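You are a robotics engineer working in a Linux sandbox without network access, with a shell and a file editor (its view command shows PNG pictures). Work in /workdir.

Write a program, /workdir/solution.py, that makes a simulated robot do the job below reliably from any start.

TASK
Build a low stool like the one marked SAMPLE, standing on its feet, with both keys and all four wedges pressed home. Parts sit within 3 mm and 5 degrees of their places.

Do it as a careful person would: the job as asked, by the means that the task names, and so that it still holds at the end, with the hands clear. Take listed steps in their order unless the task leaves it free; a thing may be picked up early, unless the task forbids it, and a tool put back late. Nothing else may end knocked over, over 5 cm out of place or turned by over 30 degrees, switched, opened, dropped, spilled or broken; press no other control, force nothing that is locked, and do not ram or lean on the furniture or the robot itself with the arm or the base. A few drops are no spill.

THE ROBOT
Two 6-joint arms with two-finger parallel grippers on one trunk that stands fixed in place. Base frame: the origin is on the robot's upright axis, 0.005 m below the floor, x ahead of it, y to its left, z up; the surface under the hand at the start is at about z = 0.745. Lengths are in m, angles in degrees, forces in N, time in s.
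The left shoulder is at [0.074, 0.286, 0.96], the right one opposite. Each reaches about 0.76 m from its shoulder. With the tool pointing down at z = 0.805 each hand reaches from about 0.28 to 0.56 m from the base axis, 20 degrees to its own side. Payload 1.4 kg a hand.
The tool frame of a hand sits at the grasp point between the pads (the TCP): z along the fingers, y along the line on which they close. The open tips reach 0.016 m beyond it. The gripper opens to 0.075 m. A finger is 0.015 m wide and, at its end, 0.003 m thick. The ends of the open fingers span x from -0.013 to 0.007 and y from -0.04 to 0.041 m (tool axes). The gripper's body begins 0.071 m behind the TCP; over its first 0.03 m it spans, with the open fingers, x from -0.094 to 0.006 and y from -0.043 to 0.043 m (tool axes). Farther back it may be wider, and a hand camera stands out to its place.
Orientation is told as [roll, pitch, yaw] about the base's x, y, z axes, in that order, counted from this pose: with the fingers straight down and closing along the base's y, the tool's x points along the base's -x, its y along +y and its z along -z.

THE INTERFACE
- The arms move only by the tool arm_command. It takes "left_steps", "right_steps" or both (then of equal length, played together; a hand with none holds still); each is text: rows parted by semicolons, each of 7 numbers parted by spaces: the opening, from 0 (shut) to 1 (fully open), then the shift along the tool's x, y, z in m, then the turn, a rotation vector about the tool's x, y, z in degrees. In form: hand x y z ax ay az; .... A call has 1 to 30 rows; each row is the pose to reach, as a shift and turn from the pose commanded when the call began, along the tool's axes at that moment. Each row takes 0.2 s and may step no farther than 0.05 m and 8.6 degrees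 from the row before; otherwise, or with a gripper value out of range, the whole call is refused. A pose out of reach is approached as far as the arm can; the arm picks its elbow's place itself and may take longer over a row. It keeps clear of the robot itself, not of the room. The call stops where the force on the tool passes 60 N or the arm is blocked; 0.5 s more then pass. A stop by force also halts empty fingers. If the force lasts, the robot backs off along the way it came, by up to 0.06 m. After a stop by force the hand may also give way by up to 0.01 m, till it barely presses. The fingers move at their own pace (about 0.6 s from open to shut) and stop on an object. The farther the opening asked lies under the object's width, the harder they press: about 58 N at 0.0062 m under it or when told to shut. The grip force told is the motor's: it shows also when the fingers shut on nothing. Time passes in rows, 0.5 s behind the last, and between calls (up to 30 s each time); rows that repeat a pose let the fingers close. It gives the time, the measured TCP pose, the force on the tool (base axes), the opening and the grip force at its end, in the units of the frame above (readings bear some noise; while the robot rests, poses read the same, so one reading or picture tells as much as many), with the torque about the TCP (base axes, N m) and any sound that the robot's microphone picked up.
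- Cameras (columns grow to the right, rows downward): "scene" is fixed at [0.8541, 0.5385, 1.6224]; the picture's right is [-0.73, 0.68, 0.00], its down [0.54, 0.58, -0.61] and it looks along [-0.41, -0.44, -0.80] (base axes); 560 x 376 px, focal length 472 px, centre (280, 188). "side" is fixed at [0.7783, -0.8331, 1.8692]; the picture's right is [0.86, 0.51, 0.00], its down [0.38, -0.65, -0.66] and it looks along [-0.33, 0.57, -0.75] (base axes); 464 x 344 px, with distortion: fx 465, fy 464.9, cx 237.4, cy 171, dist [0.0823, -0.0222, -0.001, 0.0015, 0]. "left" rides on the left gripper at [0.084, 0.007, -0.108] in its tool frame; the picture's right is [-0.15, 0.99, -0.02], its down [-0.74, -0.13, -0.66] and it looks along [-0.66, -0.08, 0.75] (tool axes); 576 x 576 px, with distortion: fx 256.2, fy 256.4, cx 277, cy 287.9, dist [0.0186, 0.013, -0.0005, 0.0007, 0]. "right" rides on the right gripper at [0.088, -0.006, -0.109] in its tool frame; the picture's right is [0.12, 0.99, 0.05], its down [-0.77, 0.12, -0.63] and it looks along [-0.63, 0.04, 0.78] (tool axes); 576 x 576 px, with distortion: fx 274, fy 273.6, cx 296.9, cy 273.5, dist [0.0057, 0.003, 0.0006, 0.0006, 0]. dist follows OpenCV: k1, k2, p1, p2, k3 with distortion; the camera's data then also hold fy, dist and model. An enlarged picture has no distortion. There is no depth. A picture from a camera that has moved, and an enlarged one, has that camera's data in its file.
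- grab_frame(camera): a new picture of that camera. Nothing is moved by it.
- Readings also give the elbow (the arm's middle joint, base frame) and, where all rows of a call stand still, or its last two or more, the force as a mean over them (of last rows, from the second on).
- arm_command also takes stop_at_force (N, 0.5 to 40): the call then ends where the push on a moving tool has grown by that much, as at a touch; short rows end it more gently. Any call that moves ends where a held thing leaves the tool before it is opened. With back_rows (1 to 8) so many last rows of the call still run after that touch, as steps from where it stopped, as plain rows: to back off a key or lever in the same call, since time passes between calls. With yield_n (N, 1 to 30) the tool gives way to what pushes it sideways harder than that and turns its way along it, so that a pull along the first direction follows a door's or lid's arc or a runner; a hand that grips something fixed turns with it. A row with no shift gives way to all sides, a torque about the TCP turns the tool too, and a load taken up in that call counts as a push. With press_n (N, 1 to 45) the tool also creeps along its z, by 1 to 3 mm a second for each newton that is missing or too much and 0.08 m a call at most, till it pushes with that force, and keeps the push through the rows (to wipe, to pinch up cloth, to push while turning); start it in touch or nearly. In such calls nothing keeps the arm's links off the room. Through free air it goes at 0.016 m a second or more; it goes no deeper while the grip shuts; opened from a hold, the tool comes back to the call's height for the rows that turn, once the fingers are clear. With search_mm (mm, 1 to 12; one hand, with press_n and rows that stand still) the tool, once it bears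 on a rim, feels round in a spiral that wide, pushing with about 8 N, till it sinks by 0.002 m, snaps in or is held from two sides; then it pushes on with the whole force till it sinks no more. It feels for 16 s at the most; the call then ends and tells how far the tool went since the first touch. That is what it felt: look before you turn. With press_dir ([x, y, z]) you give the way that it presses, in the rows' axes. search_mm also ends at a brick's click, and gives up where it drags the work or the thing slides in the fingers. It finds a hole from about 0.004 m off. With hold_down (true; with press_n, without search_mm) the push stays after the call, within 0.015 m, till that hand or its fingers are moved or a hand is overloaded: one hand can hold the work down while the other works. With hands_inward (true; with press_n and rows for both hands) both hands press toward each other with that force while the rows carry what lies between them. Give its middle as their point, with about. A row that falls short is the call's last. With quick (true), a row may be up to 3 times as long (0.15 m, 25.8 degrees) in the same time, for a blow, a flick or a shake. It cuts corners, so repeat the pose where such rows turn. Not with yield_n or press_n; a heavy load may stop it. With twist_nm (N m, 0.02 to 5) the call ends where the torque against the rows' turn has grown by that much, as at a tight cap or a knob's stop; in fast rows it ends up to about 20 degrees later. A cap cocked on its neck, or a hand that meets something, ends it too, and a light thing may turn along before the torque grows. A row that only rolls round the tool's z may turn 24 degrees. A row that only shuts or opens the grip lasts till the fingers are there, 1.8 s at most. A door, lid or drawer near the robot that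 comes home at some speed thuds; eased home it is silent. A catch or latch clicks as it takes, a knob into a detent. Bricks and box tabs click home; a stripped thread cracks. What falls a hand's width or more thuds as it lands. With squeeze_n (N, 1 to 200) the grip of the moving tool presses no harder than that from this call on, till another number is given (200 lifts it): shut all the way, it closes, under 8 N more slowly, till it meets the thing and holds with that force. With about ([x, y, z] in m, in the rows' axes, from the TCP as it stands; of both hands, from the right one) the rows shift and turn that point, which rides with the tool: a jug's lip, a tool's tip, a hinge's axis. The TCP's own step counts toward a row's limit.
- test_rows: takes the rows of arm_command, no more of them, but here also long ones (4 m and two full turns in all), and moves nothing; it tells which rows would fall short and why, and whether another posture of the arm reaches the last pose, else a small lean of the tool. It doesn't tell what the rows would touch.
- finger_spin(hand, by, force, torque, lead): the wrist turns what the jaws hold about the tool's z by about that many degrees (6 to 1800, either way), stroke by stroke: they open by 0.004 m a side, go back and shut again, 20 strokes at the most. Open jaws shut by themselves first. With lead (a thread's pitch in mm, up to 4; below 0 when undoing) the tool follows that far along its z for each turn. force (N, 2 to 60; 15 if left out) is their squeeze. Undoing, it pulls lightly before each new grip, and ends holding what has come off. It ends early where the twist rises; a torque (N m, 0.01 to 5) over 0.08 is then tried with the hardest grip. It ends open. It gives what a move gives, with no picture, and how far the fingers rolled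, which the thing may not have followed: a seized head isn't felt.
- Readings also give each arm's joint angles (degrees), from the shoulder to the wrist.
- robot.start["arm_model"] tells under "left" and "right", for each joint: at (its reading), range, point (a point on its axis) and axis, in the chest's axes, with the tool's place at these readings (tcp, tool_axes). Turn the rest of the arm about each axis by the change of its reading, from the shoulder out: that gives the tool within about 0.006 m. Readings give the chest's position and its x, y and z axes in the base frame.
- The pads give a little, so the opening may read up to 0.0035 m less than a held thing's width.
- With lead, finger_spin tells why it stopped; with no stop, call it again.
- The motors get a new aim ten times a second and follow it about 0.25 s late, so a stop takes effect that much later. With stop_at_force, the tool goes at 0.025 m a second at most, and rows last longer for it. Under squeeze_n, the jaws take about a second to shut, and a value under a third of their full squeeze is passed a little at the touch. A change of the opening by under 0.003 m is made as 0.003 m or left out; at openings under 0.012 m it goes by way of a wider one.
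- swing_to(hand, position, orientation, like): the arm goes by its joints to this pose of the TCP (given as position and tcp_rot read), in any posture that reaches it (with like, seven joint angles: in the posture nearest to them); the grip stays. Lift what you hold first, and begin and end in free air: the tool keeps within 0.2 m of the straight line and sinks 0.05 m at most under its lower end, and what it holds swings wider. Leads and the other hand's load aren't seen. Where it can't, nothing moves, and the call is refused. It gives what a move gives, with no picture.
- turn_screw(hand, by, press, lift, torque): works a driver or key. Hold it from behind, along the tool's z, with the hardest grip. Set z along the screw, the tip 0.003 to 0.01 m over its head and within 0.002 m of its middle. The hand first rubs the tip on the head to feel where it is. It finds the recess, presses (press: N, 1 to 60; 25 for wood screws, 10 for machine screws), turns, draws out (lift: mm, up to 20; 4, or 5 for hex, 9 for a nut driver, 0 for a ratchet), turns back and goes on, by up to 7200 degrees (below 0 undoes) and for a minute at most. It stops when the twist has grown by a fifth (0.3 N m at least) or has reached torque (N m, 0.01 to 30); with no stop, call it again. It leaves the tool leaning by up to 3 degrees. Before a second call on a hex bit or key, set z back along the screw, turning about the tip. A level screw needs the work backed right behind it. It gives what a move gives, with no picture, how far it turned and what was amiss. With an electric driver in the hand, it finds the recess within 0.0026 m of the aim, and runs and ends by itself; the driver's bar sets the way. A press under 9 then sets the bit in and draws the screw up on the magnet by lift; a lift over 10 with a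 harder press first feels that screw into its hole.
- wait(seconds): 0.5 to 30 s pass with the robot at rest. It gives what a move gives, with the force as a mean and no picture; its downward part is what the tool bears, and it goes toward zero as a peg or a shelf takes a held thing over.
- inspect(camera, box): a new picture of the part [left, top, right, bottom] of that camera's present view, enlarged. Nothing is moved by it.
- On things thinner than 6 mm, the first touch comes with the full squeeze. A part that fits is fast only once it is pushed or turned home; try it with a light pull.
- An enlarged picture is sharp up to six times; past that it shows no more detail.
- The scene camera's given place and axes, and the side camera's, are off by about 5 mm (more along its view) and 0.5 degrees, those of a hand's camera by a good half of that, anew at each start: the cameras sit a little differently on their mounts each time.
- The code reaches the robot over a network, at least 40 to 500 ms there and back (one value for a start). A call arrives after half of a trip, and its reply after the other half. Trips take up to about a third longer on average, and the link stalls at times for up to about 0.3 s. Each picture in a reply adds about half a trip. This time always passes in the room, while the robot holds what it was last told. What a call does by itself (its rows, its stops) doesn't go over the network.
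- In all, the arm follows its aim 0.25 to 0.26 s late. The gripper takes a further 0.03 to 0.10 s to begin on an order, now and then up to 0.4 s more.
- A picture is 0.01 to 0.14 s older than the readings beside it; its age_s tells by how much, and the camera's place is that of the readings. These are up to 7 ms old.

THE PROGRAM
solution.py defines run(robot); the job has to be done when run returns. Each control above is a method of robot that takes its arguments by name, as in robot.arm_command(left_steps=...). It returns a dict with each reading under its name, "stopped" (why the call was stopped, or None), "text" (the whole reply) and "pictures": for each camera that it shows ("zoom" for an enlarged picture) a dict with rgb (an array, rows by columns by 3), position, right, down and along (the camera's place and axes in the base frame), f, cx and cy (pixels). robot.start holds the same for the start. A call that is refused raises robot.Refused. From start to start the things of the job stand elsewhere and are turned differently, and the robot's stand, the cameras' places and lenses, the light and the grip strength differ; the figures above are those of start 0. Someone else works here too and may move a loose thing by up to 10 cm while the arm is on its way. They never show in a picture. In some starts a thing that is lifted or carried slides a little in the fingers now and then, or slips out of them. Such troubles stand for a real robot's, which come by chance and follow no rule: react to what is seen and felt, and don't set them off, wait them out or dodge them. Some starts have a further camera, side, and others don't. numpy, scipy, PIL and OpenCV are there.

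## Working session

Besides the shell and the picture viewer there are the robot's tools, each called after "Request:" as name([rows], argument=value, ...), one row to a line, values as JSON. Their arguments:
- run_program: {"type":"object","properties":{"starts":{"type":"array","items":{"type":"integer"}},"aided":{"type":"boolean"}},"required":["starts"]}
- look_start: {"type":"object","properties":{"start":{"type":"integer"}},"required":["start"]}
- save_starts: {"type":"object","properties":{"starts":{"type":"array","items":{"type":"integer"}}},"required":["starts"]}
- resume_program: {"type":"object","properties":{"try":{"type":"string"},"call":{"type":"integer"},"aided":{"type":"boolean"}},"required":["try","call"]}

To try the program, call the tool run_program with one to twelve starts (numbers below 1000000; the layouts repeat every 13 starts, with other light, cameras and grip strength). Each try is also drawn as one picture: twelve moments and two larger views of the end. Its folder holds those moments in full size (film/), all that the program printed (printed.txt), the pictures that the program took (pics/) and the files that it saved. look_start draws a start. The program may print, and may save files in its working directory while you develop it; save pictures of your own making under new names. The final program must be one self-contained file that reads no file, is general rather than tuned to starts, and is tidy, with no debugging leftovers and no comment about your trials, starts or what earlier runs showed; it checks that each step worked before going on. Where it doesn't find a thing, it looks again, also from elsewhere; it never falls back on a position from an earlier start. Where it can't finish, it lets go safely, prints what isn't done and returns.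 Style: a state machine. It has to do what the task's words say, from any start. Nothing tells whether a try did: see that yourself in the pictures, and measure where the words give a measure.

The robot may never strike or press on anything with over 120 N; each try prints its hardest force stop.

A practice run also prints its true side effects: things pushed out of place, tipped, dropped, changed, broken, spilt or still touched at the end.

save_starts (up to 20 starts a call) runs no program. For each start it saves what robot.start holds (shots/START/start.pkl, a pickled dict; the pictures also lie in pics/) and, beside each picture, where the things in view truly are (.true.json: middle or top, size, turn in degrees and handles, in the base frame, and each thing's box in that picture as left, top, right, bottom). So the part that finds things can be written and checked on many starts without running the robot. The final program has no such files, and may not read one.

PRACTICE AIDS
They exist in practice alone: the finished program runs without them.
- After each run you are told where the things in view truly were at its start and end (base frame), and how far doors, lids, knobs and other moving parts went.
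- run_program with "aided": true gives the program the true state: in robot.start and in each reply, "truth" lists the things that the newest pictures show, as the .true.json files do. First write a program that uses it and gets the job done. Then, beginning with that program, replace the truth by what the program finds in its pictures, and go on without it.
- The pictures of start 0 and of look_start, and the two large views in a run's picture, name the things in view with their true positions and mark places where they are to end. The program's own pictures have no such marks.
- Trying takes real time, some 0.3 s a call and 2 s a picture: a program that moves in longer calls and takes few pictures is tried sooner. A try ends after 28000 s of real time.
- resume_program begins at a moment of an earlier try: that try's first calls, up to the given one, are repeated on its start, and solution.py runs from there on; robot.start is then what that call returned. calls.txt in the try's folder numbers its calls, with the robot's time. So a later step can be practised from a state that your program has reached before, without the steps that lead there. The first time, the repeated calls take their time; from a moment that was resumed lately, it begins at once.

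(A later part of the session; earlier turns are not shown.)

```bash
cd /workdir && sed -n 1,400p src/j_job.py
```

```text
# ----------------------------------------------------------------------------
# The job
# ----------------------------------------------------------------------------

# Where the left hand looks round, as x, y, z, yaw and tilt; the right one mirrors it.
TOUR = ((0.38, 0.2, 0.96, 0, 0), (0.38, 0.2, 0.96, 100, -20), (0.3, 0.2, 0.96, 40, 45), (0.3, 0.2, 0.96, -80, 45),
        (0.46, 0.2, 0.96, -120, -20))
# For keys and wedges: how far the hole's rim lies above their place, and the axis along which they fit closely.
HOLES = {"key": (33.4, Y), "wedge": (14, X)}


# How many states may pass without progress; a setback counts as several.
PATIENCE, SETBACK = 70, 4


class Job:
    """A state machine: each state is a method that returns the next one."""

    def __init__(self, robot):
        self.rig = Rig(robot)
        self.scene = self.rig.scene
        self.finder = Finder(self.rig)
        self.hands = Hands(self.rig)
        self.parts, self.slots = self.finder.parts, make_slots()
        self.planner, self.suspect, self.lost = None, None, {}
        self.surveyed = self.sited = self.levelled = self.threaded = False
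        self.closings = self.progress = self.stalled = 0

    def run(self, state):
        while state:
            if DEBUG: DEBUG.state(self, state)
            try:
                state = state()
            except (Setback, self.rig.robot.Refused) as setback:
                print("Setback in %s: %s" % (state.__name__, setback))
                if DEBUG: DEBUG.setback(self, setback)
                state, self.suspect = self.recover, getattr(setback, "thing", None)
                self.stalled += SETBACK
            progress = sum(bool(slot.part) + slot.driven for slot in self.slots) + self.sited + self.threaded
            self.progress, self.stalled = (progress, 0) if progress > self.progress else (self.progress, self.stalled + 1)
            if state and self.stalled > PATIENCE:
                return self.give_up()

    def next_step(self):
        """Check the work so far and choose what to do."""
        if not self.surveyed:
            return self.survey
        self.rig.heard = ""
        self.take_stock()
        slots, slot, arm = self.slots, self.next_slot(), self.carrier()
        if self.finder.missing():
            return self.search
        if self.planner is None:
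            return self.measure_bench
        if self.overturned() and not arm:
            return self.tip_part
        if not self.sited:
            return self.choose_site
        if arm:
            fitting = {"end": self.set_end, "stretcher": self.fit_stretcher, "key": self.start_pin, "wedge": self.start_pin,
                       "board": self.lay_board}
            usable = arm.load.kind == slot.kind and arm.fumbles < 3 and self.planner.is_passable(arm, self.way(slot))
            return fitting.get(slot.kind, self.park) if usable else self.park
        if self.strayed_feet():
            return self.reclaim_feet
        if slot in slots[:2] or self.planner.unready(self.layout()):
            return self.clear_site
        if slots[2].part and not self.threaded:
            if self.planner.holder.load is None:
                return self.hold_first_end
            if slots[3].part and not self.levelled:
                return self.level_stretcher
            if slots[4].part:
                return self.thread_second_end
        if self.proud_pins():
            return self.drive_key if self.proud_pins()[0].kind == "key" else self.drive_wedge
        if self.threaded and self.frame_is_open():
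            return self.close_frame
        return self.fetch_part if slot else self.inspect_stool

    # -- where things are and belong -----------------------------------------

    def layout(self):
        return {part: part.world() for part in self.parts}

    def next_slot(self):
        return next((slot for slot in self.slots if slot.part is None), None)

    def slot_of(self, part):
        return next((slot for slot in self.slots if slot.part is part), None)

    def carrier(self):
        """The arm that holds a part which isn't built in yet."""
        return next((arm for arm in self.rig.arms.values() if arm.load and not self.slot_of(arm.load)), None)

    def home(self, slot, host=None):
        """A slot's pose at the site or, more closely, on the part that fills another slot."""
        scale = self.scene.scale
        return (self.planner.site if host is None else host.part.world() @ inv(host.home(scale))) @ slot.home(scale)

    def seat(self, slot):
        return self.home(slot, slot.host)

    def way(self, slot):
        return self.seat(slot) @ inv(slot.home(self.scene.scale)) @ slot.way(self.scene.scale)

    def upright(self, slot, x=0.0, height=0.0):
        """A slot's pose at the site, shifted along the stool and upward."""
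        return self.home(slot) @ self.hands.mm(x, 0, height)

    @staticmethod
    def offset(part, T):
        """Where a part is against a pose, in that pose's axes."""
        return (inv(T) @ part.world())[:3, 3]

    # -- taking stock --------------------------------------------------------

    def survey(self):
        """Find all things with the fixed cameras, then let each hand look round and learn where it truly is."""
        rig, hands, finder = self.rig, self.hands, self.finder
        for arm in rig.arms.values():
            hands.rest(arm, 0)
        views = [rig.picture(name) for name in (*rig.fixed_cameras, *HANDS)]
        for view in views[:len(rig.fixed_cameras)]:
            finder.find(view)
        hands.compare(views)
        for view in views:
            finder.find(view)
        for arm in rig.arms.values():
            for x, y, z, yaw, tilt in TOUR:
                rig.travel(arm, tool_pose((x, y * arm.side, z), yaw * arm.side, tilt))
                view = rig.picture(arm.hand)
                hands.compare([view])
                finder.find(view)
            hands.rest(arm)
        self.surveyed = True
        return self.next_step

    def take_stock(self):
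        """See with the fixed cameras whether the larger things are where they were."""
        def gone(report):
            return [node for node, (share, weight) in report.items() if share < 0.3 and weight > 15]

        views = [self.rig.picture(name) for name in self.rig.fixed_cameras]
        shifted_things = gone(self.hands.compare(views))
        if shifted_things:
            for node in gone(self.hands.compare(views, [node for node in shifted_things if self.rig.bench in node.chain()], 30)):
                self.lose(node)

    def lose(self, part):
        """Mark a part as missing, unless a hand or the closed frame has it."""
        fast = [arm.load for arm in self.rig.arms.values()] + list(self.hands.towed) + [slot.part for slot in self.slots[:5] if self.threaded]
        if part in self.parts and part.shape and part not in fast:
            if DEBUG: print('!! lost',part.kind,'[%d]'%self.rig.robot.n)
            self.lost[part] = part.parent, part.world()
            self.finder.show(part, False)

    def refile(self, part, parent, last):
        """A part that is found again stays in its slot only if it is about where it was; one that fell into its hole stays there."""
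        if not self.slot_of(part) and self.is_in_hole(part):
            slot, parent = self.next_slot(), self.planner.stool
            slot.part, last = part, pose(part.world()[:3, 3], self.seat(slot)[:3, :3])
        T = min((part.world() @ flip for flip in FLIPS), key=lambda twin: angle_between(twin, last))
        slot, stayed = self.slot_of(part), distance(T, last) < 0.012 and angle_between(T, last) < 15
        if DEBUG: print('!! found',part.kind,'moved %.0f turned %.0f'%(1000*distance(T,last),angle_between(T,last)),'up',T[2,:3]*100,'low %.0f'%(1000*(heights(self.scene.solid(part,T[None]))[0]-self.rig.floor())),'[%d]'%self.rig.robot.n)
        if slot and (stayed or len(self.scene.family(part)) > 1):
            part.parent, part.T = parent, inv(parent.world()) @ T
        elif slot:
            slot.part, slot.pushes, slot.driven = None, 0, False
            self.hands.towed = {foot: end for foot, end in self.hands.towed.items() if end is not part}

    def search(self):
        """Look for a missing thing with all cameras, then from nearer: where it was, where wood shows, and anywhere."""
        rig, hands, finder = self.rig, self.hands, self.finder
        thing = next(node for node in finder.missing() if node.parent not in finder.missing())
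        shape = SHAPES[thing.kind]
        for arm in rig.free_arms():
            hands.rest(arm)
        views = [rig.picture(name) for name in (*rig.fixed_cameras, *HANDS)]
        hands.compare(views)
        for view in views:
            finder.find(view, self.lost)
        strays = sorted((stray for view in views for stray in finder.stray_wood(view, thing.kind)), key=lambda stray: -stray[0])
        spots = [point for _, point in strays] + [np.r_[rig.random.uniform((0.3, -0.5), (0.7, 0.6)), rig.floor()]]
        if thing in self.lost:
            last = apply(thing.world(), shape.middle * self.scene.scale)
            spots = sorted(spots, key=lambda point: np.linalg.norm(point - last))
            spots.insert(int(np.linalg.norm(spots[0] - last) < 0.12 and not self.slot_of(thing)), last)
        if DEBUG: print('  spots',np.array(spots)*1000)
        for _ in range(3):
            if thing.shape or not spots:
                break
            self.search_near(thing, spots[0], 0.08 + 2 * shape.radius)
            spots = [point for point in spots if np.linalg.norm(point - spots[0]) > 0.05]
        for part in [part for part in self.lost if part.shape]:
            self.refile(part, *self.lost.pop(part))
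        if thing.shape is None:
            raise Setback("the %s can't be found" % thing.kind)
        return self.next_step

    def search_near(self, thing, point, span):
        outlines, views = {}, []
        for views in self.hands.look_round(point, span):
            self.hands.compare(views)
            self.finder.find(views[0], self.lost)
            if thing.shape:
                return
            outlines.update({tuple(view.camera.world()[:3, 3].round(1)): view.frozen() for view in views})
        if thing in self.parts and views:
            self.finder.find_fallen(thing, list(outlines.values()), views, point)
            if thing.shape:
                self.hands.compare(views, [thing])

    # -- setbacks ------------------------------------------------------------

    def recover(self):
        self.levelled = False
        for arm in self.rig.arms.values():
            self.free_hand(arm)
        if self.closings:
            self.hands.unsettle(self.planner.stool, 5)
        self.lose(self.suspect)
        return self.next_step

    def free_hand(self, arm):
        """Find out what a hand still holds, and get it clear of the work."""
        rig, hands, part = self.rig, self.hands, arm.load
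        rig.relax(arm)
        held = arm.width > arm.gripped - 0.004
        if part is None:
            if rig.room(arm, [arm.joints()], arm.width, rig.things())[0] < 0.015:
                hands.withdraw(arm)
        elif part.kind in PINS and (self.slot_of(part) or (held and self.has_entered(arm))):
            self.leave_pin(arm)
        elif held:
            hands.back_out(arm)
        else:
            hands.let_slip(arm)
            self.lose(part)
            hands.withdraw(arm)

    def park(self):
        """Set a load down that can't be used as it is held."""
        arm = self.carrier()
        part = arm.load
        self.hands.shed(arm, self.planner.parking(arm))
        self.lose(part)
        return self.next_step

    def give_up(self):
        """Let go of everything safely and tell what isn't done."""
        def let_go(arm):
            if arm is self.carrier():
                self.hands.shed(arm, self.planner.parking(arm))
            elif arm.load:
                (self.leave_pin if arm.load.kind in PINS else self.leave_end)(arm)

        def retire(arm):
            if arm.load is None:
                self.hands.rest(arm)

        for step, arm in itertools.product((self.free_hand, let_go, let_go, retire), self.rig.arms.values()):
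            try:
                step(arm)
            except (Setback, self.rig.robot.Refused) as setback:
                print("Setback in letting go: %s" % setback)
        self.report()

    def report(self):
        def is_off(slot):
            T = self.home(slot, self.slots[3]) if self.threaded else self.home(slot)
            return distance(slot.part.world(), T) > 0.003 or angle_between(slot.part.world(), T) > 5

        faults = {"not found": self.finder.missing(),
                  "not built in": [slot for slot in self.slots if slot.part is None],
                  "not pressed home": self.proud_pins(),
                  "not in its place": [slot for slot in self.slots if slot.part and is_off(slot)]}
        lines = ["%s: %s" % (fault, ", ".join(thing.kind for thing in things)) for fault, things in faults.items() if things]
        print("Not done; %s." % "; ".join(lines) if lines else "Done: the stool is built.")

    # -- bringing parts ------------------------------------------------------

    def measure_bench(self):
        edge = self.finder.near_edge([self.rig.picture(name) for name in self.rig.fixed_cameras])
        self.planner = Planner(self.rig, self.parts, self.slots, edge)
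        return self.tip_part if self.overturned() else self.choose_site

    def overturned(self):
        return [part for part in self.parts if part.parent is self.rig.bench and is_overturned(part.kind, part.world())]

    def tip_part(self):
        """Roll a part that lies on a wrong face onto the next one; if need be, the holder lets go of its end for that."""
        planner, part, layout = self.planner, self.overturned()[0], self.layout()
        plan = next(filter(None, (planner.handier(part, layout, roll) for roll in (71, 66, 0))), None) or planner.tug(part, layout)
        if plan:
            self.hands.move(part, plan)
            return self.next_step
        if planner.holder.load is None:
            raise Setback("the %s can't be turned over" % part.kind)
        self.leave_end(planner.holder)
        return self.tip_part

    def choose_site(self):
        if self.planner.choose_site() is None:
            raise Setback("there is no place to build the stool")
        self.sited = True
        return self.clear_site

    def clear_site(self):
        """Move one part off the site or one foot onto it."""
        feet = self.slots[:2]
        move = self.planner.next_move(self.layout(), {slot.part: slot for slot in feet if slot.part})
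        if move is None:
            if not self.slots[2].part:
                self.sited, feet[0].part, feet[1].part = False, None, None
            raise Setback("the site can't be cleared")
        part, slot, plan = move
        self.hands.move(part, plan)
        if slot and distance(part.world(), plan.way[-1]) < 0.008:
            slot.part = part
        return self.next_step

    def strayed_feet(self):
        """The slots whose foot has been pushed off its place before its end came."""
        homes = {end.host: self.home(end.host) for end in (self.slots[2], self.slots[4]) if end.host.part and not end.part}
        return [slot for slot, T in homes.items() if distance(slot.part.world(), T) > 0.015 or angle_between(slot.part.world(), T) > 12]

    def reclaim_feet(self):
        for slot in self.strayed_feet():
            slot.part = None
        return self.clear_site

    def supply(self, slot):
        return self.planner.supply(slot.kind, [part for part in self.parts if not self.slot_of(part)])

    def fetch_part(self):
        """Fetch a part that can go straight into the next slot."""
        rig, planner, slot = self.rig, self.planner, self.next_slot()
        way, arms = self.way(slot), planner.arms_for(slot.kind)
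        for margin, part in itertools.product(MARGINS, self.supply(slot)):
            plan = planner.choose(slot.kind, part.world(), way, arms, rig.things([part]), rig.busy(), margin)
            if plan:
                self.hands.fetch(part, plan)
                return self.next_step
        return self.shift_part

    def shift_part(self):
        """No part can go straight into the next slot: move one toward a place from which it can."""
        planner, slot = self.planner, self.next_slot()
        if slot is self.slots[3] and planner.holder.load:
            self.leave_end(planner.holder)
        for part in self.supply(slot):
            plan = planner.aside(part, self.layout(), [slot]) or planner.tug(part, self.layout())
            if plan:
                self.hands.move(part, plan)
                return self.next_step if planner.delivery(part, part.world(), slot, self.layout()) else self.shift_part
        raise Setback("no %s can be brought to its place" % slot.kind)

    # -- the frame -----------------------------------------------------------

    def set_end(self):
        """Lower an end into its foot. The builder keeps hold of the second one, if it has it by its faces."""
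        hands, slot, arm = self.hands, self.next_slot(), self.carrier()
        end, foot = arm.load, slot.host.part

        def home(height=0):
            return self.seat(slot) @ hands.mm(0, 0, height)

        hands.carry(arm, home(38), [foot])
        for _ in range(3):
            hands.line_up(arm, lambda: home(22), [foot], home()[:3, 3])
            hands.bring(arm, home(10), step=0.003)
            if self.offset(end, home())[2] < 0.0135:
                hands.bring(arm, home(1.5), step=0.005)
                hands.unsettle(foot, 1)
                hands.watch([arm], [end, foot])
                if self.offset(end, home())[2] < 0.006:
                    break
        else:
            raise Setback("the end doesn't go into its foot")
        slot.part, hands.towed[foot], arm.way_out = end, end, None
        if slot is self.slots[2] or abs(end.T[1, 0]) < 0.5:
            self.leave_end(arm)
        return self.next_step

    def leave_end(self, arm):
        """Let an end down in its foot and let go of it; a stretcher in it alone is first leant on the bench."""
        hands, end = self.hands, arm.load
        foot = self.slot_of(end).host.part
        lean = 14 * (len(self.scene.family(end)) > 1 and not self.threaded)
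        hands.bring(arm, foot.world() @ hands.mm(21, 0, 0) @ pose(R=rot(Y, lean)) @ hands.mm(-21, 0, 23), step=0.003)
        hands.release(arm, foot, hands.mm(0, 0, 24), (0.3, 0.3, 0.1), (0.2, 1.2, 0.3))
        hands.towed.pop(foot, None)
        hands.unsettle(foot, 1.5)
        hands.withdraw(arm)
        hands.watch([arm], [end])

    def take_end(self, slot, shift):
```

```bash
cd /workdir && sed -n 400,790p src/j_job.py
```

```text
    def take_end(self, slot, shift):
        """Take a standing end by its faces, so that it can be brought to its slot shifted by some millimetres."""
        end = slot.part
        for margin in MARGINS:
            plan = self.planner.hold(slot, end.world(), shift, self.rig.things([end]), margin)
            if plan:
                self.hands.take(end, plan)
                self.hands.towed[slot.host.part] = end
                return
        raise Setback("an end can't be held")

    def hold_first_end(self):
        """The holder takes the first end and draws it out, with its foot, to make room for the second."""
        hands, slot, holder = self.hands, self.slots[2], self.planner.holder
        self.take_end(slot, -SPARE)
        hands.bring(holder, lifted(slot.part.world(), 0.002), self.upright(slot, -SPARE, 2), step=0.008)
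        hands.watch([holder], [slot.part], hands.middle(slot.part), 0.22)
        return self.next_step

    def thread(self, home, host, mouth, depth):
        """The builder slides its load along the stretcher's tenon till it is within some millimetres of home."""
        rig, hands, scale = self.rig, self.hands, self.scene.scale
        arm, holder = self.planner.builder, self.planner.holder
        for _ in range(3):
            hands.line_up(arm, lambda: home(61), [host], mouth, [holder])
            held, left = holder.tool.T, 56
            for force in (0, 0, 3, 6, 9):
                push = force * home(0)[:3, 0]
                goal = home(max(left - 14, 36) if left > 46 else depth - 5)
                if force:
                    rig.glide_both({arm: (hands.tool_for(arm, goal), arm.yielding(-push, mouth)),
                                    holder: (held, holder.yielding(push, mouth))}, 0.002)
                    rig.relax(arm, holder)
                else:
                    hands.bring(arm, goal, step=0.003)
                hands.watch([arm, holder], [arm.load, host])
                left = self.offset(arm.load, home(0))[0] * 1000 / scale
                if DEBUG: print('   thread',force,self.offset(arm.load, home(0))*1000,np.degrees(rotvec(inv(home(0))@arm.load.world())),arm.force,holder.force)
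                if left < depth:
                    return
                if left > 53.5:
                    break
        raise Setback("the stretcher doesn't go into an end")

    def fit_stretcher(self):
        hands, arm, holder = self.hands, self.planner.builder, self.planner.holder
        end, stretcher = holder.load, arm.load

        def home(out, height=0):
            return end.world() @ hands.mm(95 + out, 0, 32 + height)

        mouth = (end.world() @ hands.mm(10, 0, 54))[:3, 3]
        hands.carry(arm, home(SPARE + 10, 10))
        hands.watch([holder], [end], mouth, 0.2)
        self.thread(home, end, mouth, 2)
        self.rig.relax(arm)
        sagging = hands.mm(0, 0, 54) @ pose(R=rot(Y, 2)) @ hands.mm(95, 0, -22)
        hands.release(arm, end, sagging, (1, 1.5, 2), (0.5, 1.3, 1.2))
        self.slots[3].part, self.levelled = stretcher, False
        hands.withdraw(arm, 0.06)
        hands.unsettle(end, 1)
        hands.watch([arm, holder], [stretcher], hands.middle(stretcher), 0.3)
        return self.next_step

    def level_stretcher(self):
        """The holder leans the first end back till the stretcher's free tip is a little above its final height."""
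        hands, slots, holder = self.hands, self.slots, self.planner.holder
        end, stretcher = slots[2].part, slots[3].part
        for _ in range(4):
            level, tip = self.upright(slots[3], -SPARE, 3), hands.mm(141, 0, 22)
            point = (level @ tip)[:3, 3]
            self.rig.settle(holder, level @ inv(end.T @ stretcher.T), 0.002, point)
            self.scene.loosen(stretcher, 0.3, 0.3)
            hands.watch([holder], [stretcher], point, 0.25)
            miss = (stretcher.world() @ tip)[:3, 3] - point
            if DEBUG: print('   tip miss',miss*1000)
            if -0.002 < miss[2] < 0.004 and np.linalg.norm(miss) < 0.006:
                self.levelled = True
                return self.next_step
        raise Setback("the stretcher can't be held level")

    def thread_second_end(self):
        """Slide the second end, with its foot, over the stretcher's tip."""
        hands, arm, stretcher = self.hands, self.planner.builder, self.slots[3].part

        def home(out):
            T = stretcher.world()
            x, y, _ = (T @ hands.mm(95, 0, 0))[:3, 3]
            return flat_pose(x, y, 0, yaw_of(T)) @ hands.mm(out, 0, 0) @ pose((T @ hands.mm(141, 0, -31.5))[2, 3] * Z)

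        if arm.load is None:
            self.take_end(self.slots[4], -24)
        self.thread(home, stretcher, (stretcher.world() @ hands.mm(141, 0, 22))[:3, 3], 46)
        self.threaded, arm.way_out = True, None
        return self.close_frame

    def gaps(self):
        """How far each end stands off the stretcher's shoulder."""
        return [np.sign(slot.place[0]) * (inv(self.home(slot, self.slots[3])) @ slot.part.world() @ self.hands.mm(0, 0, 54))[0, 3]
                for slot in (self.slots[2], self.slots[4])]

    def frame_is_open(self):
        """Whether an end is still held, or stands so far off that it would be in its key's way."""
        unkeyed = [gap for gap, key in zip(self.gaps(), self.slots[5:7]) if key.part is None]
        return bool(self.hands.towed) or (self.closings < 4 and max(unkeyed, default=0) > 0.0018)

    def close_frame(self):
        """Both hands push the ends home on the stretcher and let go."""
        hands, planner, slots, scale = self.hands, self.planner, self.slots, self.scene.scale
        ends, stretcher = {planner.holder: slots[2], planner.builder: slots[4]}, slots[3].part
        for arm, slot in ends.items():
            if arm.load is None:
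                self.take_end(slot, 0)
        self.squeeze(1.5, 2, 0.004)
        for force in (4, 8, 14)[min(self.closings, 2):]:
            self.squeeze(0, force, 0.001)
            self.squeeze(-1, 0, 0.001)
            hands.watch(ends, [arm.load for arm in ends])
            if DEBUG: print('   gaps',np.array(self.gaps())*1000)
            if sum(self.gaps()) < 0.003:
                break
        self.closings, hands.towed = self.closings + 1, {}
        self.scene.loosen(planner.stool, (4, 4, 0), (0, 0, 2))
        for arm, slot in ends.items():
            hands.release(arm, planner.stool, slot.home(scale), (2, 0.4, 0.1), (0.2, 1.2, 0.8))
            self.scene.reset(slot.host.part, planner.stool, slot.host.home(scale), (2, 0.6, 0.01), (0.01, 0.01, 1))
        self.jolt()
        for arm in ends:
            hands.withdraw(arm)
        hands.watch(ends, [slot.part for slot in slots[2:5]], hands.middle(stretcher), 0.35)
        if DEBUG: print('   gaps',np.array(self.gaps())*1000)
        return self.next_step

    def squeeze(self, height, force, step):
        """Push both ends against the stretcher's shoulders, their feet a little ahead."""
        hands, planner, goals = self.hands, self.planner, {}
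        for arm, slot, side in ((planner.holder, self.slots[2], 1), (planner.builder, self.slots[4], -1)):
            mortise = self.upright(slot, 0, 54 + height)
            T = mortise @ pose(R=rot(Y, -side)) @ hands.mm(0, 0, -54)
            goals[arm] = hands.tool_for(arm, T), arm.yielding(side * force * mortise[:3, 0], mortise[:3, 3])
        self.rig.glide_both(goals, step)
        if DEBUG: print('   closed',[a.force for a in goals],[np.degrees(rotvec(inv(planner.site)@a.load.world())) for a in goals])

    # -- keys, boards and wedges ---------------------------------------------

    def jolt(self):
        """Allow that the stool has slid on the bench and that its joints have worked; the stretcher rests in its mortises."""
        hands, stool = self.hands, self.planner.stool
        hands.unsettle(stool, 1.5)
        for slot in self.slots:
            if slot.kind == "stretcher":
                resting = slot.home(self.scene.scale) @ hands.mm(0, 0, -0.4)
                self.scene.reset(slot.part, stool, resting, (0.01, 0.01, 0.3), (0.5, 0.15, 0.01))
            elif slot.part:
                self.scene.loosen(slot.part, (0.4, 0.15, 0.1), (0.1, 0.3, 0.2))

    def start_pin(self):
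        """Start a key or wedge in its hole: tilted, one edge of its tip dips in and is slid against the wall."""
        rig, hands, planner = self.rig, self.hands, self.planner
        slot, arm = self.next_slot(), self.carrier()
        (rim, tight), host = HOLES[slot.kind], slot.host.part

        def at(height, aside=0.0, tilt=0.0):
            gap = np.sign(slot.lean) * (self.gaps()[int(slot.lean > 0)] / 2 - 0.0006)
            return self.seat(slot) @ pose(gap * X) @ hands.mm(*height * Z + aside * tight) @ pose(R=rot(np.cross(Z, tight), tilt))

        def has_room(T, slack=0.0):
            tool = hands.tool_for(arm, T)
            return arm.leeway(tool) > 1 and rig.room(arm, [inverse(arm.hand, tool)], arm.gripped + slack, rig.things())[0] > 0.001

        pin, mouth = arm.load, at(rim)[:3, 3]
        hands.carry(arm, at(rim + 16) @ hands.mm(6 * np.sign(slot.lean), 0, 0), [host])
        tilts = [next((side * tilt for tilt in (11, 8, 5) if has_room(at(rim - 5, 0, side * tilt))), 2 * side) for side in (1, -1)]
        for tilt in sorted(tilts, key=abs, reverse=True) * 3:
            side = np.sign(tilt)
            self.jolt()
            hands.line_up(arm, lambda: at(rim + 5, -2.5 * side, tilt), [host], mouth)
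            if DEBUG: print('   lined up',tilt,self.offset(pin, at(rim))*1000,arm.force)
            wall = 2 * side * planner.site[:3, :3] @ tight
            steps = ((-2.5, -2.5, 0 * Z), (-2, 0.5, wall - Z), (-0.7, 0.5, wall - Z), (-6, 0.5, wall - 2 * Z))
            hands.bring(arm, *[at(rim + height, aside * side, tilt) for height, aside, _ in steps], step=0.001,
                        forces=[force for _, _, force in steps])
            if DEBUG: print('   slid',self.offset(pin, at(rim))*1000,arm.force)
            hands.bring(arm, at(rim - 8), step=0.005, forces=[-4 * Z])
            if DEBUG: print('   straight',self.offset(pin, at(rim))*1000,arm.force)
            rig.relax(arm)
            if self.has_entered(arm):
                break
        else:
            raise Setback("the %s doesn't go into its hole" % slot.kind)
        levels = range(27, 5 if slot.kind == "key" else -1, -3)
        deepest = min(itertools.takewhile(lambda height: has_room(at(height - 1), 0.008), levels), default=27)
        rig.sink(arm, mouth, hands.tool_for(arm, at(deepest))[2, 3], 22 if slot.kind == "key" else 6)
        if deepest == 0:
            rig.press(arm, mouth)
        rig.relax(arm)
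        self.leave_pin(arm)
        return self.next_step

    def is_in_hole(self, pin, slack=0.0):
        """Whether a part is a key or wedge with its tip in the next hole, or within some slack of that."""
        slot = self.next_slot()
        if slot is None or slot.kind != pin.kind or pin.kind not in PINS:
            return False
        *aside, height = self.offset(pin, self.seat(slot) @ self.hands.mm(0, 0, HOLES[pin.kind][0]))
        if DEBUG: print('   seen',np.r_[aside,height]*1000)
        return height < slack - 0.0012 and math.hypot(*aside) < slack + 0.008 and tilt_of(pin.world()) < 30

    def has_entered(self, arm):
        """See whether a hand's load has entered the next hole; then it counts as built in and mustn't be pulled."""
        hands, slot, pin = self.hands, self.next_slot(), arm.load
        if self.is_in_hole(pin, 0.02):
            self.jolt()
            hands.unsettle(pin, 0.5)
            hands.compare(hands.pictures([arm], pin.world()[:3, 3] + 0.006 * Z), [slot.host.part, pin])
            if self.is_in_hole(pin) or "snap" in self.rig.heard:
                slot.part = pin
        return self.slot_of(pin) is not None

    def leave_pin(self, arm):
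        hands, planner, pin = self.hands, self.planner, arm.load
        self.slot_of(pin).driven = "snap" in self.rig.heard
        hands.release(arm, planner.stool, inv(planner.site) @ pin.world(), (1, 0.5, 1.5), (1.5, 2, 1), 0.01)
        hands.withdraw(arm, 0.03)
        self.jolt()
        hands.examine(arm, pin)
        if DEBUG: print('   pin',self.offset(pin, self.seat(self.slot_of(pin)))*1000,np.degrees(rotvec(inv(self.seat(self.slot_of(pin)))@pin.world())))

    def height(self, slot):
        """How far a key or wedge stands above its place."""
        return self.offset(slot.part, self.seat(slot))[2]

    def head(self, slot):
        return apply(slot.part.world(), SHAPES[slot.kind].high * Z * self.scene.scale)

    def proud_pins(self):
        """The slots whose key or wedge isn't home yet."""
        return [slot for slot in self.slots if slot.kind in PINS and slot.part and not slot.driven]

    def poise(self, slot):
        """Put shut fingertips just over a key or wedge; return the arm, and its tool's pose by the height over the head."""
        rig, planner, pin = self.rig, self.planner, slot.part

        def above(height):
            return pose(self.head(slot) + height * Z, planner.site[:3, :3])

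        way = np.array([above(height) for height in (0.02, 0, -0.001 - self.height(slot))])
        plan = planner.approach(make_pokes(), way, rig.things([pin]))
        if DEBUG: DEBUG.plan(pin, plan)
        self.hands.go(plan.arm, above(0.02) @ plan.grasp, 0.0)
        self.hands.watch([plan.arm], [pin])
        rig.glide(plan.arm, above(0.004) @ plan.grasp)
        rig.settle(plan.arm, above(0.004) @ plan.grasp, 0.0012)
        slot.pushes += 1
        return plan.arm, lambda height: above(height) @ plan.grasp

    def ease_off(self, arm, slot, over):
        """Raise the fingertips off a key or wedge and see how far it has gone."""
        pin = slot.part
        pin.T = pin.T @ pose(min(arm.tool.T[2, 3] + arm.force[2] / FLEX - over(0)[2, 3], 0) * Z)
        self.scene.loosen(pin, (0.5, 0.2, 2), (0.5, 1.5, 0.5))
        self.rig.relax(arm)
        self.rig.glide(arm, over(0.025))
        self.jolt()
        self.hands.examine(arm, pin)
        if DEBUG: print('   pin',self.offset(pin, self.seat(slot))*1000,np.degrees(rotvec(inv(self.seat(slot))@pin.world())))

    def drive_key(self):
        """A key has no firm stop: it is pressed nearly home, then on by short strokes with a look after each."""
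        rig, slot = self.rig, self.proud_pins()[0]

        def way():
            """Downward, righting the key and leaning it on its end, which keeps its tip out of the mortise."""
            aim = self.seat(slot) @ self.hands.mm(-6 * np.sign(slot.lean), 0, 64)
            return np.clip((aim[:3, 3] - self.head(slot)) * (30, 30, 0), -0.3, 0.3) - Z

        arm, over = self.poise(slot)
        travel = max(self.height(slot) - 0.0035, 0.3 * self.height(slot))
        level, force = rig.sink(arm, self.head(slot), over(-travel)[2, 3], 40, way())
        self.ease_off(arm, slot, over)
        slot.limit, idle = max(slot.limit, force) + 8, 0
        for _ in range(25):
            height = self.height(slot)
            if height < 0.0004 or force > (48 if height < 0.002 else min(slot.limit, 48 if height < 0.012 else 40)):
                break
            level -= 0.0001 + min(height * min(0.2 + 0.2 * idle, 0.8), 0.004)
            T, lead = arm.bearing(lifted(over(0), level - over(0)[2, 3]), force * way(), self.head(slot))
            rig.glide(arm, over(0.004), T, T, T, T, step=0.005, leads=[share * lead for share in (0, 0, 0.5, 0.85, 1)])
            if DEBUG: print('      sink left %.1f force %s'%(1000*(arm.tool.T[2, 3]-level),arm.force))
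            force = max(arm.force[2], 0)
            self.ease_off(arm, slot, over)
            idle = idle + 1 if self.height(slot) > height - 0.0004 else 0
        slot.driven = self.height(slot) < 0.0004 * min(slot.pushes, 6)
        self.hands.withdraw(arm, 0.02)
        return self.next_step if slot.driven or self.height(slot) < 0.002 else self.square_key

    def square_key(self):
        """Free a key that has stuck, by pinching it flat against its end."""
        rig, hands, slot = self.rig, self.hands, self.proud_pins()[0]
        end = self.slots[2 if slot.lean < 0 else 4].part

        def astride(height):
            return end.world() @ hands.mm(8 * np.sign(slot.lean), 0, 96 + height)

        plan = self.planner.approach(make_clamps(), np.array([astride(height) for height in (50, 25, 0)]), rig.things())
        if DEBUG: DEBUG.plan(end, plan)
        hands.go(plan.arm, astride(50) @ plan.grasp, plan.opening)
        hands.watch([plan.arm], [end])
        rig.glide(plan.arm, astride(0) @ plan.grasp)
        rig.settle(plan.arm, astride(0) @ plan.grasp, 0.0015)
        rig.set_grip(plan.arm, 0, 5)
        rig.set_grip(plan.arm, plan.opening)
        hands.withdraw(plan.arm)
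        self.jolt()
        self.scene.loosen(slot.part, (1, 0.2, 0.5), (0.5, 2, 1.5))
        hands.examine(plan.arm, slot.part, [end])
        if DEBUG: print('   pin',self.offset(slot.part, self.seat(slot))*1000,np.degrees(rotvec(inv(self.seat(slot))@slot.part.world())))
        return self.next_step

    def drive_wedge(self):
        """Press a wedge harder and harder till it snaps home."""
        rig, slot = self.rig, self.proud_pins()[0]
        arm, over = self.poise(slot)
        rig.sink(arm, self.head(slot), over(-self.height(slot))[2, 3], 6)
        snapped = rig.press(arm, self.head(slot))
        self.ease_off(arm, slot, over)
        slot.driven = snapped or (slot.pushes > 1 and self.height(slot) < 0.0006)
        self.hands.withdraw(arm, 0.02)
        return self.next_step

    def lay_board(self):
        hands, planner, scale = self.hands, self.planner, self.scene.scale
        slot, arm = self.next_slot(), self.carrier()
        board, ends = arm.load, [self.slots[index].part for index in (2, 4)]

        def home(height=0):
            a, b = ((end.world() @ hands.mm(0, slot.place[1], 110 + height))[:3, 3] for end in ends)
            return flat_pose(*(a + b) / 2, math.degrees(math.atan2(*(b - a)[1::-1])))

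        def proud():
            return max((inv(home()) @ board.world() @ hands.mm(x, 0, 0))[2, 3] for x in (-95, 95))

        hands.carry(arm, home(38), ends)
        for _ in range(4):
            hands.line_up(arm, lambda: home(26), ends, [(home(20) @ hands.mm(x, 0, 0))[:3, 3] for x in (-95, 95)])
            hands.bring(arm, home(10), step=0.003)
            self.jolt()
            hands.unsettle(board, 1.5)
            hands.watch([arm], [board])
            if DEBUG: print('   board',self.offset(board, home())*1000,proud()*1000,arm.force)
            if proud() < 0.016 * scale:
                hands.bring(arm, home(-3), step=0.003)
                if DEBUG: print('   board',self.offset(board, home())*1000,proud()*1000,arm.force)
                if proud() < 0.003:
                    break
        else:
            raise Setback("the board doesn't go over its tenons")
        self.rig.relax(arm)
        hands.release(arm, planner.stool, slot.home(scale), (0.5, 0.5, 1.5), (0.5, 1, 0.3), 0.009)
        slot.part = board
        hands.withdraw(arm)
        self.jolt()
        hands.watch([arm], [board], home()[:3, 3], 0.3)
        if DEBUG: print('   board',self.offset(board, home())*1000,proud()*1000,arm.force)
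        return self.next_step

    def inspect_stool(self):
        """Look closely at both ends of the stool; a wedge that stands proud is pressed again."""
        hands = self.hands
        self.jolt()
        for key in self.slots[5:7]:
            for views in hands.look_round(self.head(key), 0.18, 1):
                hands.compare(views, [slot.part for slot in self.slots[9:]])
        for slot in self.slots[9:]:
            slot.driven = self.height(slot) < 0.001 or slot.pushes > 2
        if DEBUG: DEBUG.final(self)
        if self.proud_pins():
            return self.next_step
        for arm in self.rig.arms.values():
            hands.rest(arm)
        return self.report


def run(robot):
    job = Job(robot)
    job.run(job.survey)
```

```bash
cd /workdir && cat src/i_skill.py; sed -n 266,283p src/h_plan.py
```

```text
# ----------------------------------------------------------------------------
# Handling parts
# ----------------------------------------------------------------------------

HOVER = 0.045


def is_amiss(report, node):
    """Whether a fit's report says that a thing doesn't show where it should."""
    share, weight = report.get(node, (1, 0))
    return (share * weight + 3) / (weight + 3) < 0.5


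class Hands:
    """Taking, carrying and releasing parts, with a look before and after each."""

    def __init__(self, rig):
        self.rig, self.scene = rig, rig.scene
        self.towed = {}

    def mm(self, x, y, z):
        """A shift in the stool's millimetres."""
        return pose(np.array([x, y, z]) * self.scene.scale / 1000)

    def middle(self, node):
        return apply(node.world(), node.shape.middle * self.scene.scale)

    def lowest(self, node, T=None):
        """The height of a thing's lowest point, as it is or at a pose."""
        return heights(self.scene.solid(node, (node.world() if T is None else T)[None]))[0]

    # -- looking -------------------------------------------------------------

    def unsettle(self, node, millimetres):
        """Allow that a thing has slid in the fingers, or on what it stands on."""
        holder = next((arm for arm in self.rig.arms.values() if arm.load is node), None)
        if holder:
            self.scene.loosen(node, millimetres * np.array([1, 0.05, 1]), millimetres * np.array([0.1, 1.4, 0.1]), holder.tool.T)
        else:
            self.scene.loosen(node, millimetres * np.array([1, 1, 0]), millimetres * np.array([0, 0, 0.5]), WORLD)

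    def follow(self):
        """A foot goes where the end that stands in it goes."""
        for foot, end in self.towed.items():
            T = end.world()
            self.scene.reset(foot, self.rig.bench, flat_pose(*T[:2, 3], 0, yaw_of(T)), (1, 1, 0), (0, 0, 1))

    def shove(self, node, millimetres):
        """Allow that a thing, with all that it is built into, has been shifted well."""
        root = next(link for link in node.chain() if link.parent.parent is None)
        self.unsettle(root, millimetres)
        if root is not node:
            self.scene.loosen(node, 1.5, 1.5)

    def pictures(self, arms, point=None, span=0.15):
        """Views from some hands, and close ones round a point from all cameras that see it; anew if a hand stirs meanwhile."""
        rig = self.rig
        close = [name for name, camera in rig.cameras.items()
                 if point is not None and distance(camera.world(), pose(point)) > 1.1 * span and rig.sees(name, point, span)]
        for _ in range(3):
            views = [rig.picture(arm.hand) for arm in arms]
            tools = [arm.tool.T for arm in arms]
            views += [rig.picture(name, point, span) for name in close[::-1]][::-1]
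            if all(distance(arm.tool.T, T) < 0.0002 and angle_between(arm.tool.T, T) < 0.04 for arm, T in zip(arms, tools)):
                break
            if DEBUG: print('   stirred')
        return views

    def compare(self, views, subjects=(), shift=6):
        """Fit the scene to some views, in which the subjects may have shifted by some millimetres."""
        self.follow()
        report = self.rig.fit(views, subjects, lambda node: self.shove(node, shift))
        if DEBUG: DEBUG.looked(self, views, report, subjects)
        return report

    def watch(self, arms, subjects=(), point=None, span=0.15, shift=6):
        """Look with some hands, and closely round a point; the subjects must show about where expected."""
        report = self.compare(self.pictures(arms, point, span), subjects, shift)
        for node in subjects:
            if is_amiss(report, node):
                raise Setback("the %s isn't where it should be" % node.kind, node)
        return report

    def look_round(self, point, span, count=3):
        """Go to places from which the free hands see a point, the best one last, and yield the views at each."""
        for arm, T in self.rig.vantages(point, span, count)[::-1]:
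            with contextlib.suppress(NoWay):
                self.go(arm, T, FULL_OPENING)
                yield self.pictures([arm], point, span)

    def examine(self, arm, part, subjects=()):
        """Look at a part with one hand; at a small one also closely."""
        small = part.shape.radius < 0.05
        return self.watch([arm], [part, *subjects], self.middle(part) if small else None, 0.1)

    # -- moving --------------------------------------------------------------

    def rest(self, arm, turn=45, wary=()):
        """Put an empty hand up and aside, well clear of the other arm, looking toward the middle of the bench."""
        usual, wary = tool_pose((0.29, 0.34 * arm.side, 1.02), -turn * arm.side, 15), [*wary, *self.rig.partner(arm)]
        for swing in (0, 20, 40, 60):
            T = pose(arm.shoulder, rot(Z, swing * arm.side)) @ pose(-arm.shoulder) @ usual
            if all(clearances(body, wary, 0.07)[0] > 0.06 for body, _ in arm.bodies([inverse(arm.hand, T)], FULL_OPENING)):
                break
        if distance(arm.tool.T, T) > 0.04 or angle_between(arm.tool.T, T) > 10:
            self.rig.travel(arm, T)

    def go(self, arm, T, opening=None):
        """Take a tool through free air to a pose; the other hand first makes room, if it is empty."""
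        for other in self.rig.free_arms():
            if other is not arm and arm.leeway(T) > -1:
                self.rest(other, wary=arm.solids(inverse(arm.hand, T), arm.width))
        if opening is not None:
            arm.grip = opening / FULL_OPENING
        self.rig.travel(arm, T)

    @staticmethod
    def tool_for(arm, T):
        """The tool's pose that gives its load a pose."""
        return T @ inv(arm.load.T)

    def bring(self, arm, *poses, step=0.012, forces=()):
        """Take a load straight through some poses, its origin exerting a force at each."""
        leads = [arm.yielding(force, T[:3, 3]) for force, T in zip(forces, poses)]
        self.rig.glide(arm, *[self.tool_for(arm, T) for T in poses], step=step, leads=leads)

    def carry(self, arm, T, subjects=()):
        """Take a load through free air to a pose, and see how it sits in the fingers there."""
        self.go(arm, self.tool_for(arm, T))
        self.unsettle(arm.load, 0.4)
        self.examine(arm, arm.load, subjects)

    def line_up(self, arm, goal, subjects, mouths, helpers=()):
        """Bring a load before the mouths of its joints, as closely as looking again allows; the goal is a function."""
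        mouths = np.atleast_2d(mouths)
        self.bring(arm, goal())
        self.unsettle(arm.load, 0.3)
        self.watch([arm, *helpers], [arm.load, *subjects], mouths.mean(0), 0.12 + np.ptp(mouths, axis=0).max())
        self.rig.settle(arm, self.tool_for(arm, goal()), 0.0014, mouths)
        arm.way_out = arm.tool.T

    # -- taking and releasing ------------------------------------------------

    def take(self, part, plan):
        """Come down on a part and shut the fingers on it."""
        rig, arm = self.rig, plan.arm

        def target(height):
            return lifted(part.world() @ plan.flip @ plan.grasp, height)

        if DEBUG: DEBUG.plan(part, plan)
        self.go(arm, target(HOVER), plan.opening)
        if part.parent is rig.bench:
            self.unsettle(part, 5)
        if part not in self.watch([arm], [part]):
            raise Setback("the %s is out of sight" % part.kind, part)
        rig.glide(arm, target(0.014))
        self.watch([arm], [part])
        arm.trim(0.5)
        rig.glide(arm, target(0), step=0.006)
        rig.settle(arm, target(0), 0.002, tries=3)
        rig.set_grip(arm, 0, 5)
        if abs(arm.width + 0.0007 - plan.width) > 0.0025:
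            rig.set_grip(arm, plan.opening)
            raise Setback("the fingers didn't shut squarely on the %s" % part.kind, part)
        self.attach(part, plan)

    def attach(self, part, plan):
        """The pads square and centre the part that they hold."""
        arm = plan.arm
        T = inv(arm.tool.T) @ part.world() @ plan.flip
        axis = np.abs(T[1, :3]).argmax()
        R = turned(np.cross(T[:3, axis] * np.sign(T[1, axis]), Y)) @ T[:3, :3]
        pinched = apply(inv(T), PAD)
        pinched[axis] = apply(plan.grasp, PAD)[axis]
        self.scene.reset(part, arm.tool, pose(PAD - R @ pinched, R), (1.2, 0.5, 1.2), (0.4, 2, 0.4), arm.tool.T)
        arm.load, arm.gripped, arm.source, arm.fumbles = part, plan.width, part.world(), 0
        arm.locate(arm.q)

    def fetch(self, part, plan):
        """Take a part and lift it clear; higher, if it swings down in the fingers."""
        arm = plan.arm
        self.take(part, plan)
        base = self.lowest(part)
        for _ in range(3):
            arm.way_out = lifted(arm.tool.T, HOVER)
            self.rig.glide(arm, arm.way_out)
            arm.trim(0.7)
            self.examine(arm, part)
            if self.lowest(part) > base + HOVER / 4:
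                break

    def back_out(self, arm):
        """After a setback, take a load out of the joint that it was going into, and see how it sits in the fingers."""
        arm.fumbles += 1
        if arm.way_out is not None:
            way_out, arm.way_out = arm.way_out, None
            self.rig.glide(arm, way_out, step=0.005)
        part = arm.load
        if is_amiss(self.compare(self.pictures([arm], self.middle(part), 3 * part.shape.radius), [part], 15), part):
            arm.fumbles += 1

    def release(self, arm, parent, T, millimetres, degrees, slack=0.014):
        """Open the fingers; the part is then expected at a pose against a new parent."""
        part = arm.load
        self.rig.set_grip(arm, arm.gripped + slack)
        arm.load = arm.way_out = None
        self.scene.reset(part, parent, T, millimetres, degrees)
        arm.locate(arm.q)

    def let_slip(self, arm):
        """Open the fingers; the part is expected where it was taken from, if that is below, or else on the bench."""
        T = arm.load.world()
        below = np.linalg.norm((T - arm.source)[:2, 3]) < 0.015
        T = arm.source if below else lifted(T, self.rig.floor() - self.lowest(arm.load))
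        self.release(arm, self.rig.bench, inv(self.rig.bench.T) @ T, *ASKEW)

    def shed(self, arm, T):
        """Lower a load by feel toward a pose, however it hangs in the fingers, and let go."""
        tool = self.tool_for(arm, T)
        self.go(arm, lifted(tool, 0.07))
        self.rig.sink(arm, tool[:3, 3], tool[2, 3], TOUCH)
        self.rig.relax(arm)
        self.let_slip(arm)
        self.withdraw(arm)

    def withdraw(self, arm, height=HOVER):
        """Raise an empty hand in the plane of its pads, on a slant where that gives it more room."""
        rig, T = self.rig, arm.tool.T
        obstacles, level = rig.things() + rig.partner(arm), unit(np.cross(T[:3, 1], Z))

        def goal(slant):
            return shifted(T, height * (np.cross(level, T[:3, 1]) + slant * level))

        def merit(slant):
            path = straight(arm, T, goal(slant), height / 6)
            gaps = [-1] if path is None else rig.room(arm, path, arm.width, obstacles)
            return min(gaps) + np.mean(gaps) - 0.002 * abs(slant)

        rig.glide(arm, goal(max((0, -0.4, 0.4, -0.9, 0.9), key=merit)))
        arm.trim(0.7)

    def move(self, part, plan):
        """Fetch a part and set it on the bench at the end of a plan's way; on an edge, it is pressed down till it is let go."""
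        rig, arm, T = self.rig, plan.arm, plan.way[-1]
        self.fetch(part, plan)
        level = lifted(T, -self.lowest(part, T))
        rest = settled(part.kind, self.scene.scale, level)
        force, slack = (4, 0.008) if angle_between(rest, level) > 5 else (0, 0.014)
        self.carry(arm, lifted(rig.bench.T @ level, 0.04))
        self.bring(arm, lifted(rig.bench.T @ level, 0.006))
        rig.settle(arm, self.tool_for(arm, lifted(rig.bench.T @ level, 0.006)), 0.002, tries=3)
        self.bring(arm, lifted(rig.bench.T @ level, -0.002), step=0.004, forces=[-force * Z])
        self.release(arm, rig.bench, rest, 0.01, 0.01, slack)
        self.unsettle(part, 3 + force)
        self.withdraw(arm)
        self.watch([arm], [part])

    def on_bench(self, points, poses):
        """For each pose, how far the points lie within the bench's known part."""
        local = inv(self.edge) @ poses
        x, y = np.moveaxis(points @ local[:, :2, :3].transpose(0, 2, 1) + local[:, None, :2, 3], 2, 0)
        return np.minimum.reduce([y, x - self.span[0], self.span[1] - x]).min(1)

    def sites(self, layout):
        """Poses for the stool, the easiest first, judged by the arms' reach."""
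        scale, floor = self.scene.scale, self.rig.floor()
        x, y, yaw = (axis.ravel() for axis in np.meshgrid(np.arange(0.2, 0.65, 0.015), np.arange(-0.3, 0.31, 0.015), np.arange(0, 360, 10)))
        sites = flat_poses(x, y, floor, yaw)
        feet = np.vstack([patch(*np.array([(x - 21, -82), (x + 21, 82)]) * scale / 1000) for x in (-95 - SPARE, 95)])
        sites = sites[self.on_bench(feet, sites) > 0]
        fixed = self.rig.things([part for part in self.parts if part.kind in LOOSE])
        room = np.minimum(self.on_bench(feet, sites) + 0.012, plan_gaps(patch(*self.zone()), sites, fixed))
        sites, costs = sites[room > 0.015], 0.05 / room[room > 0.015]
```

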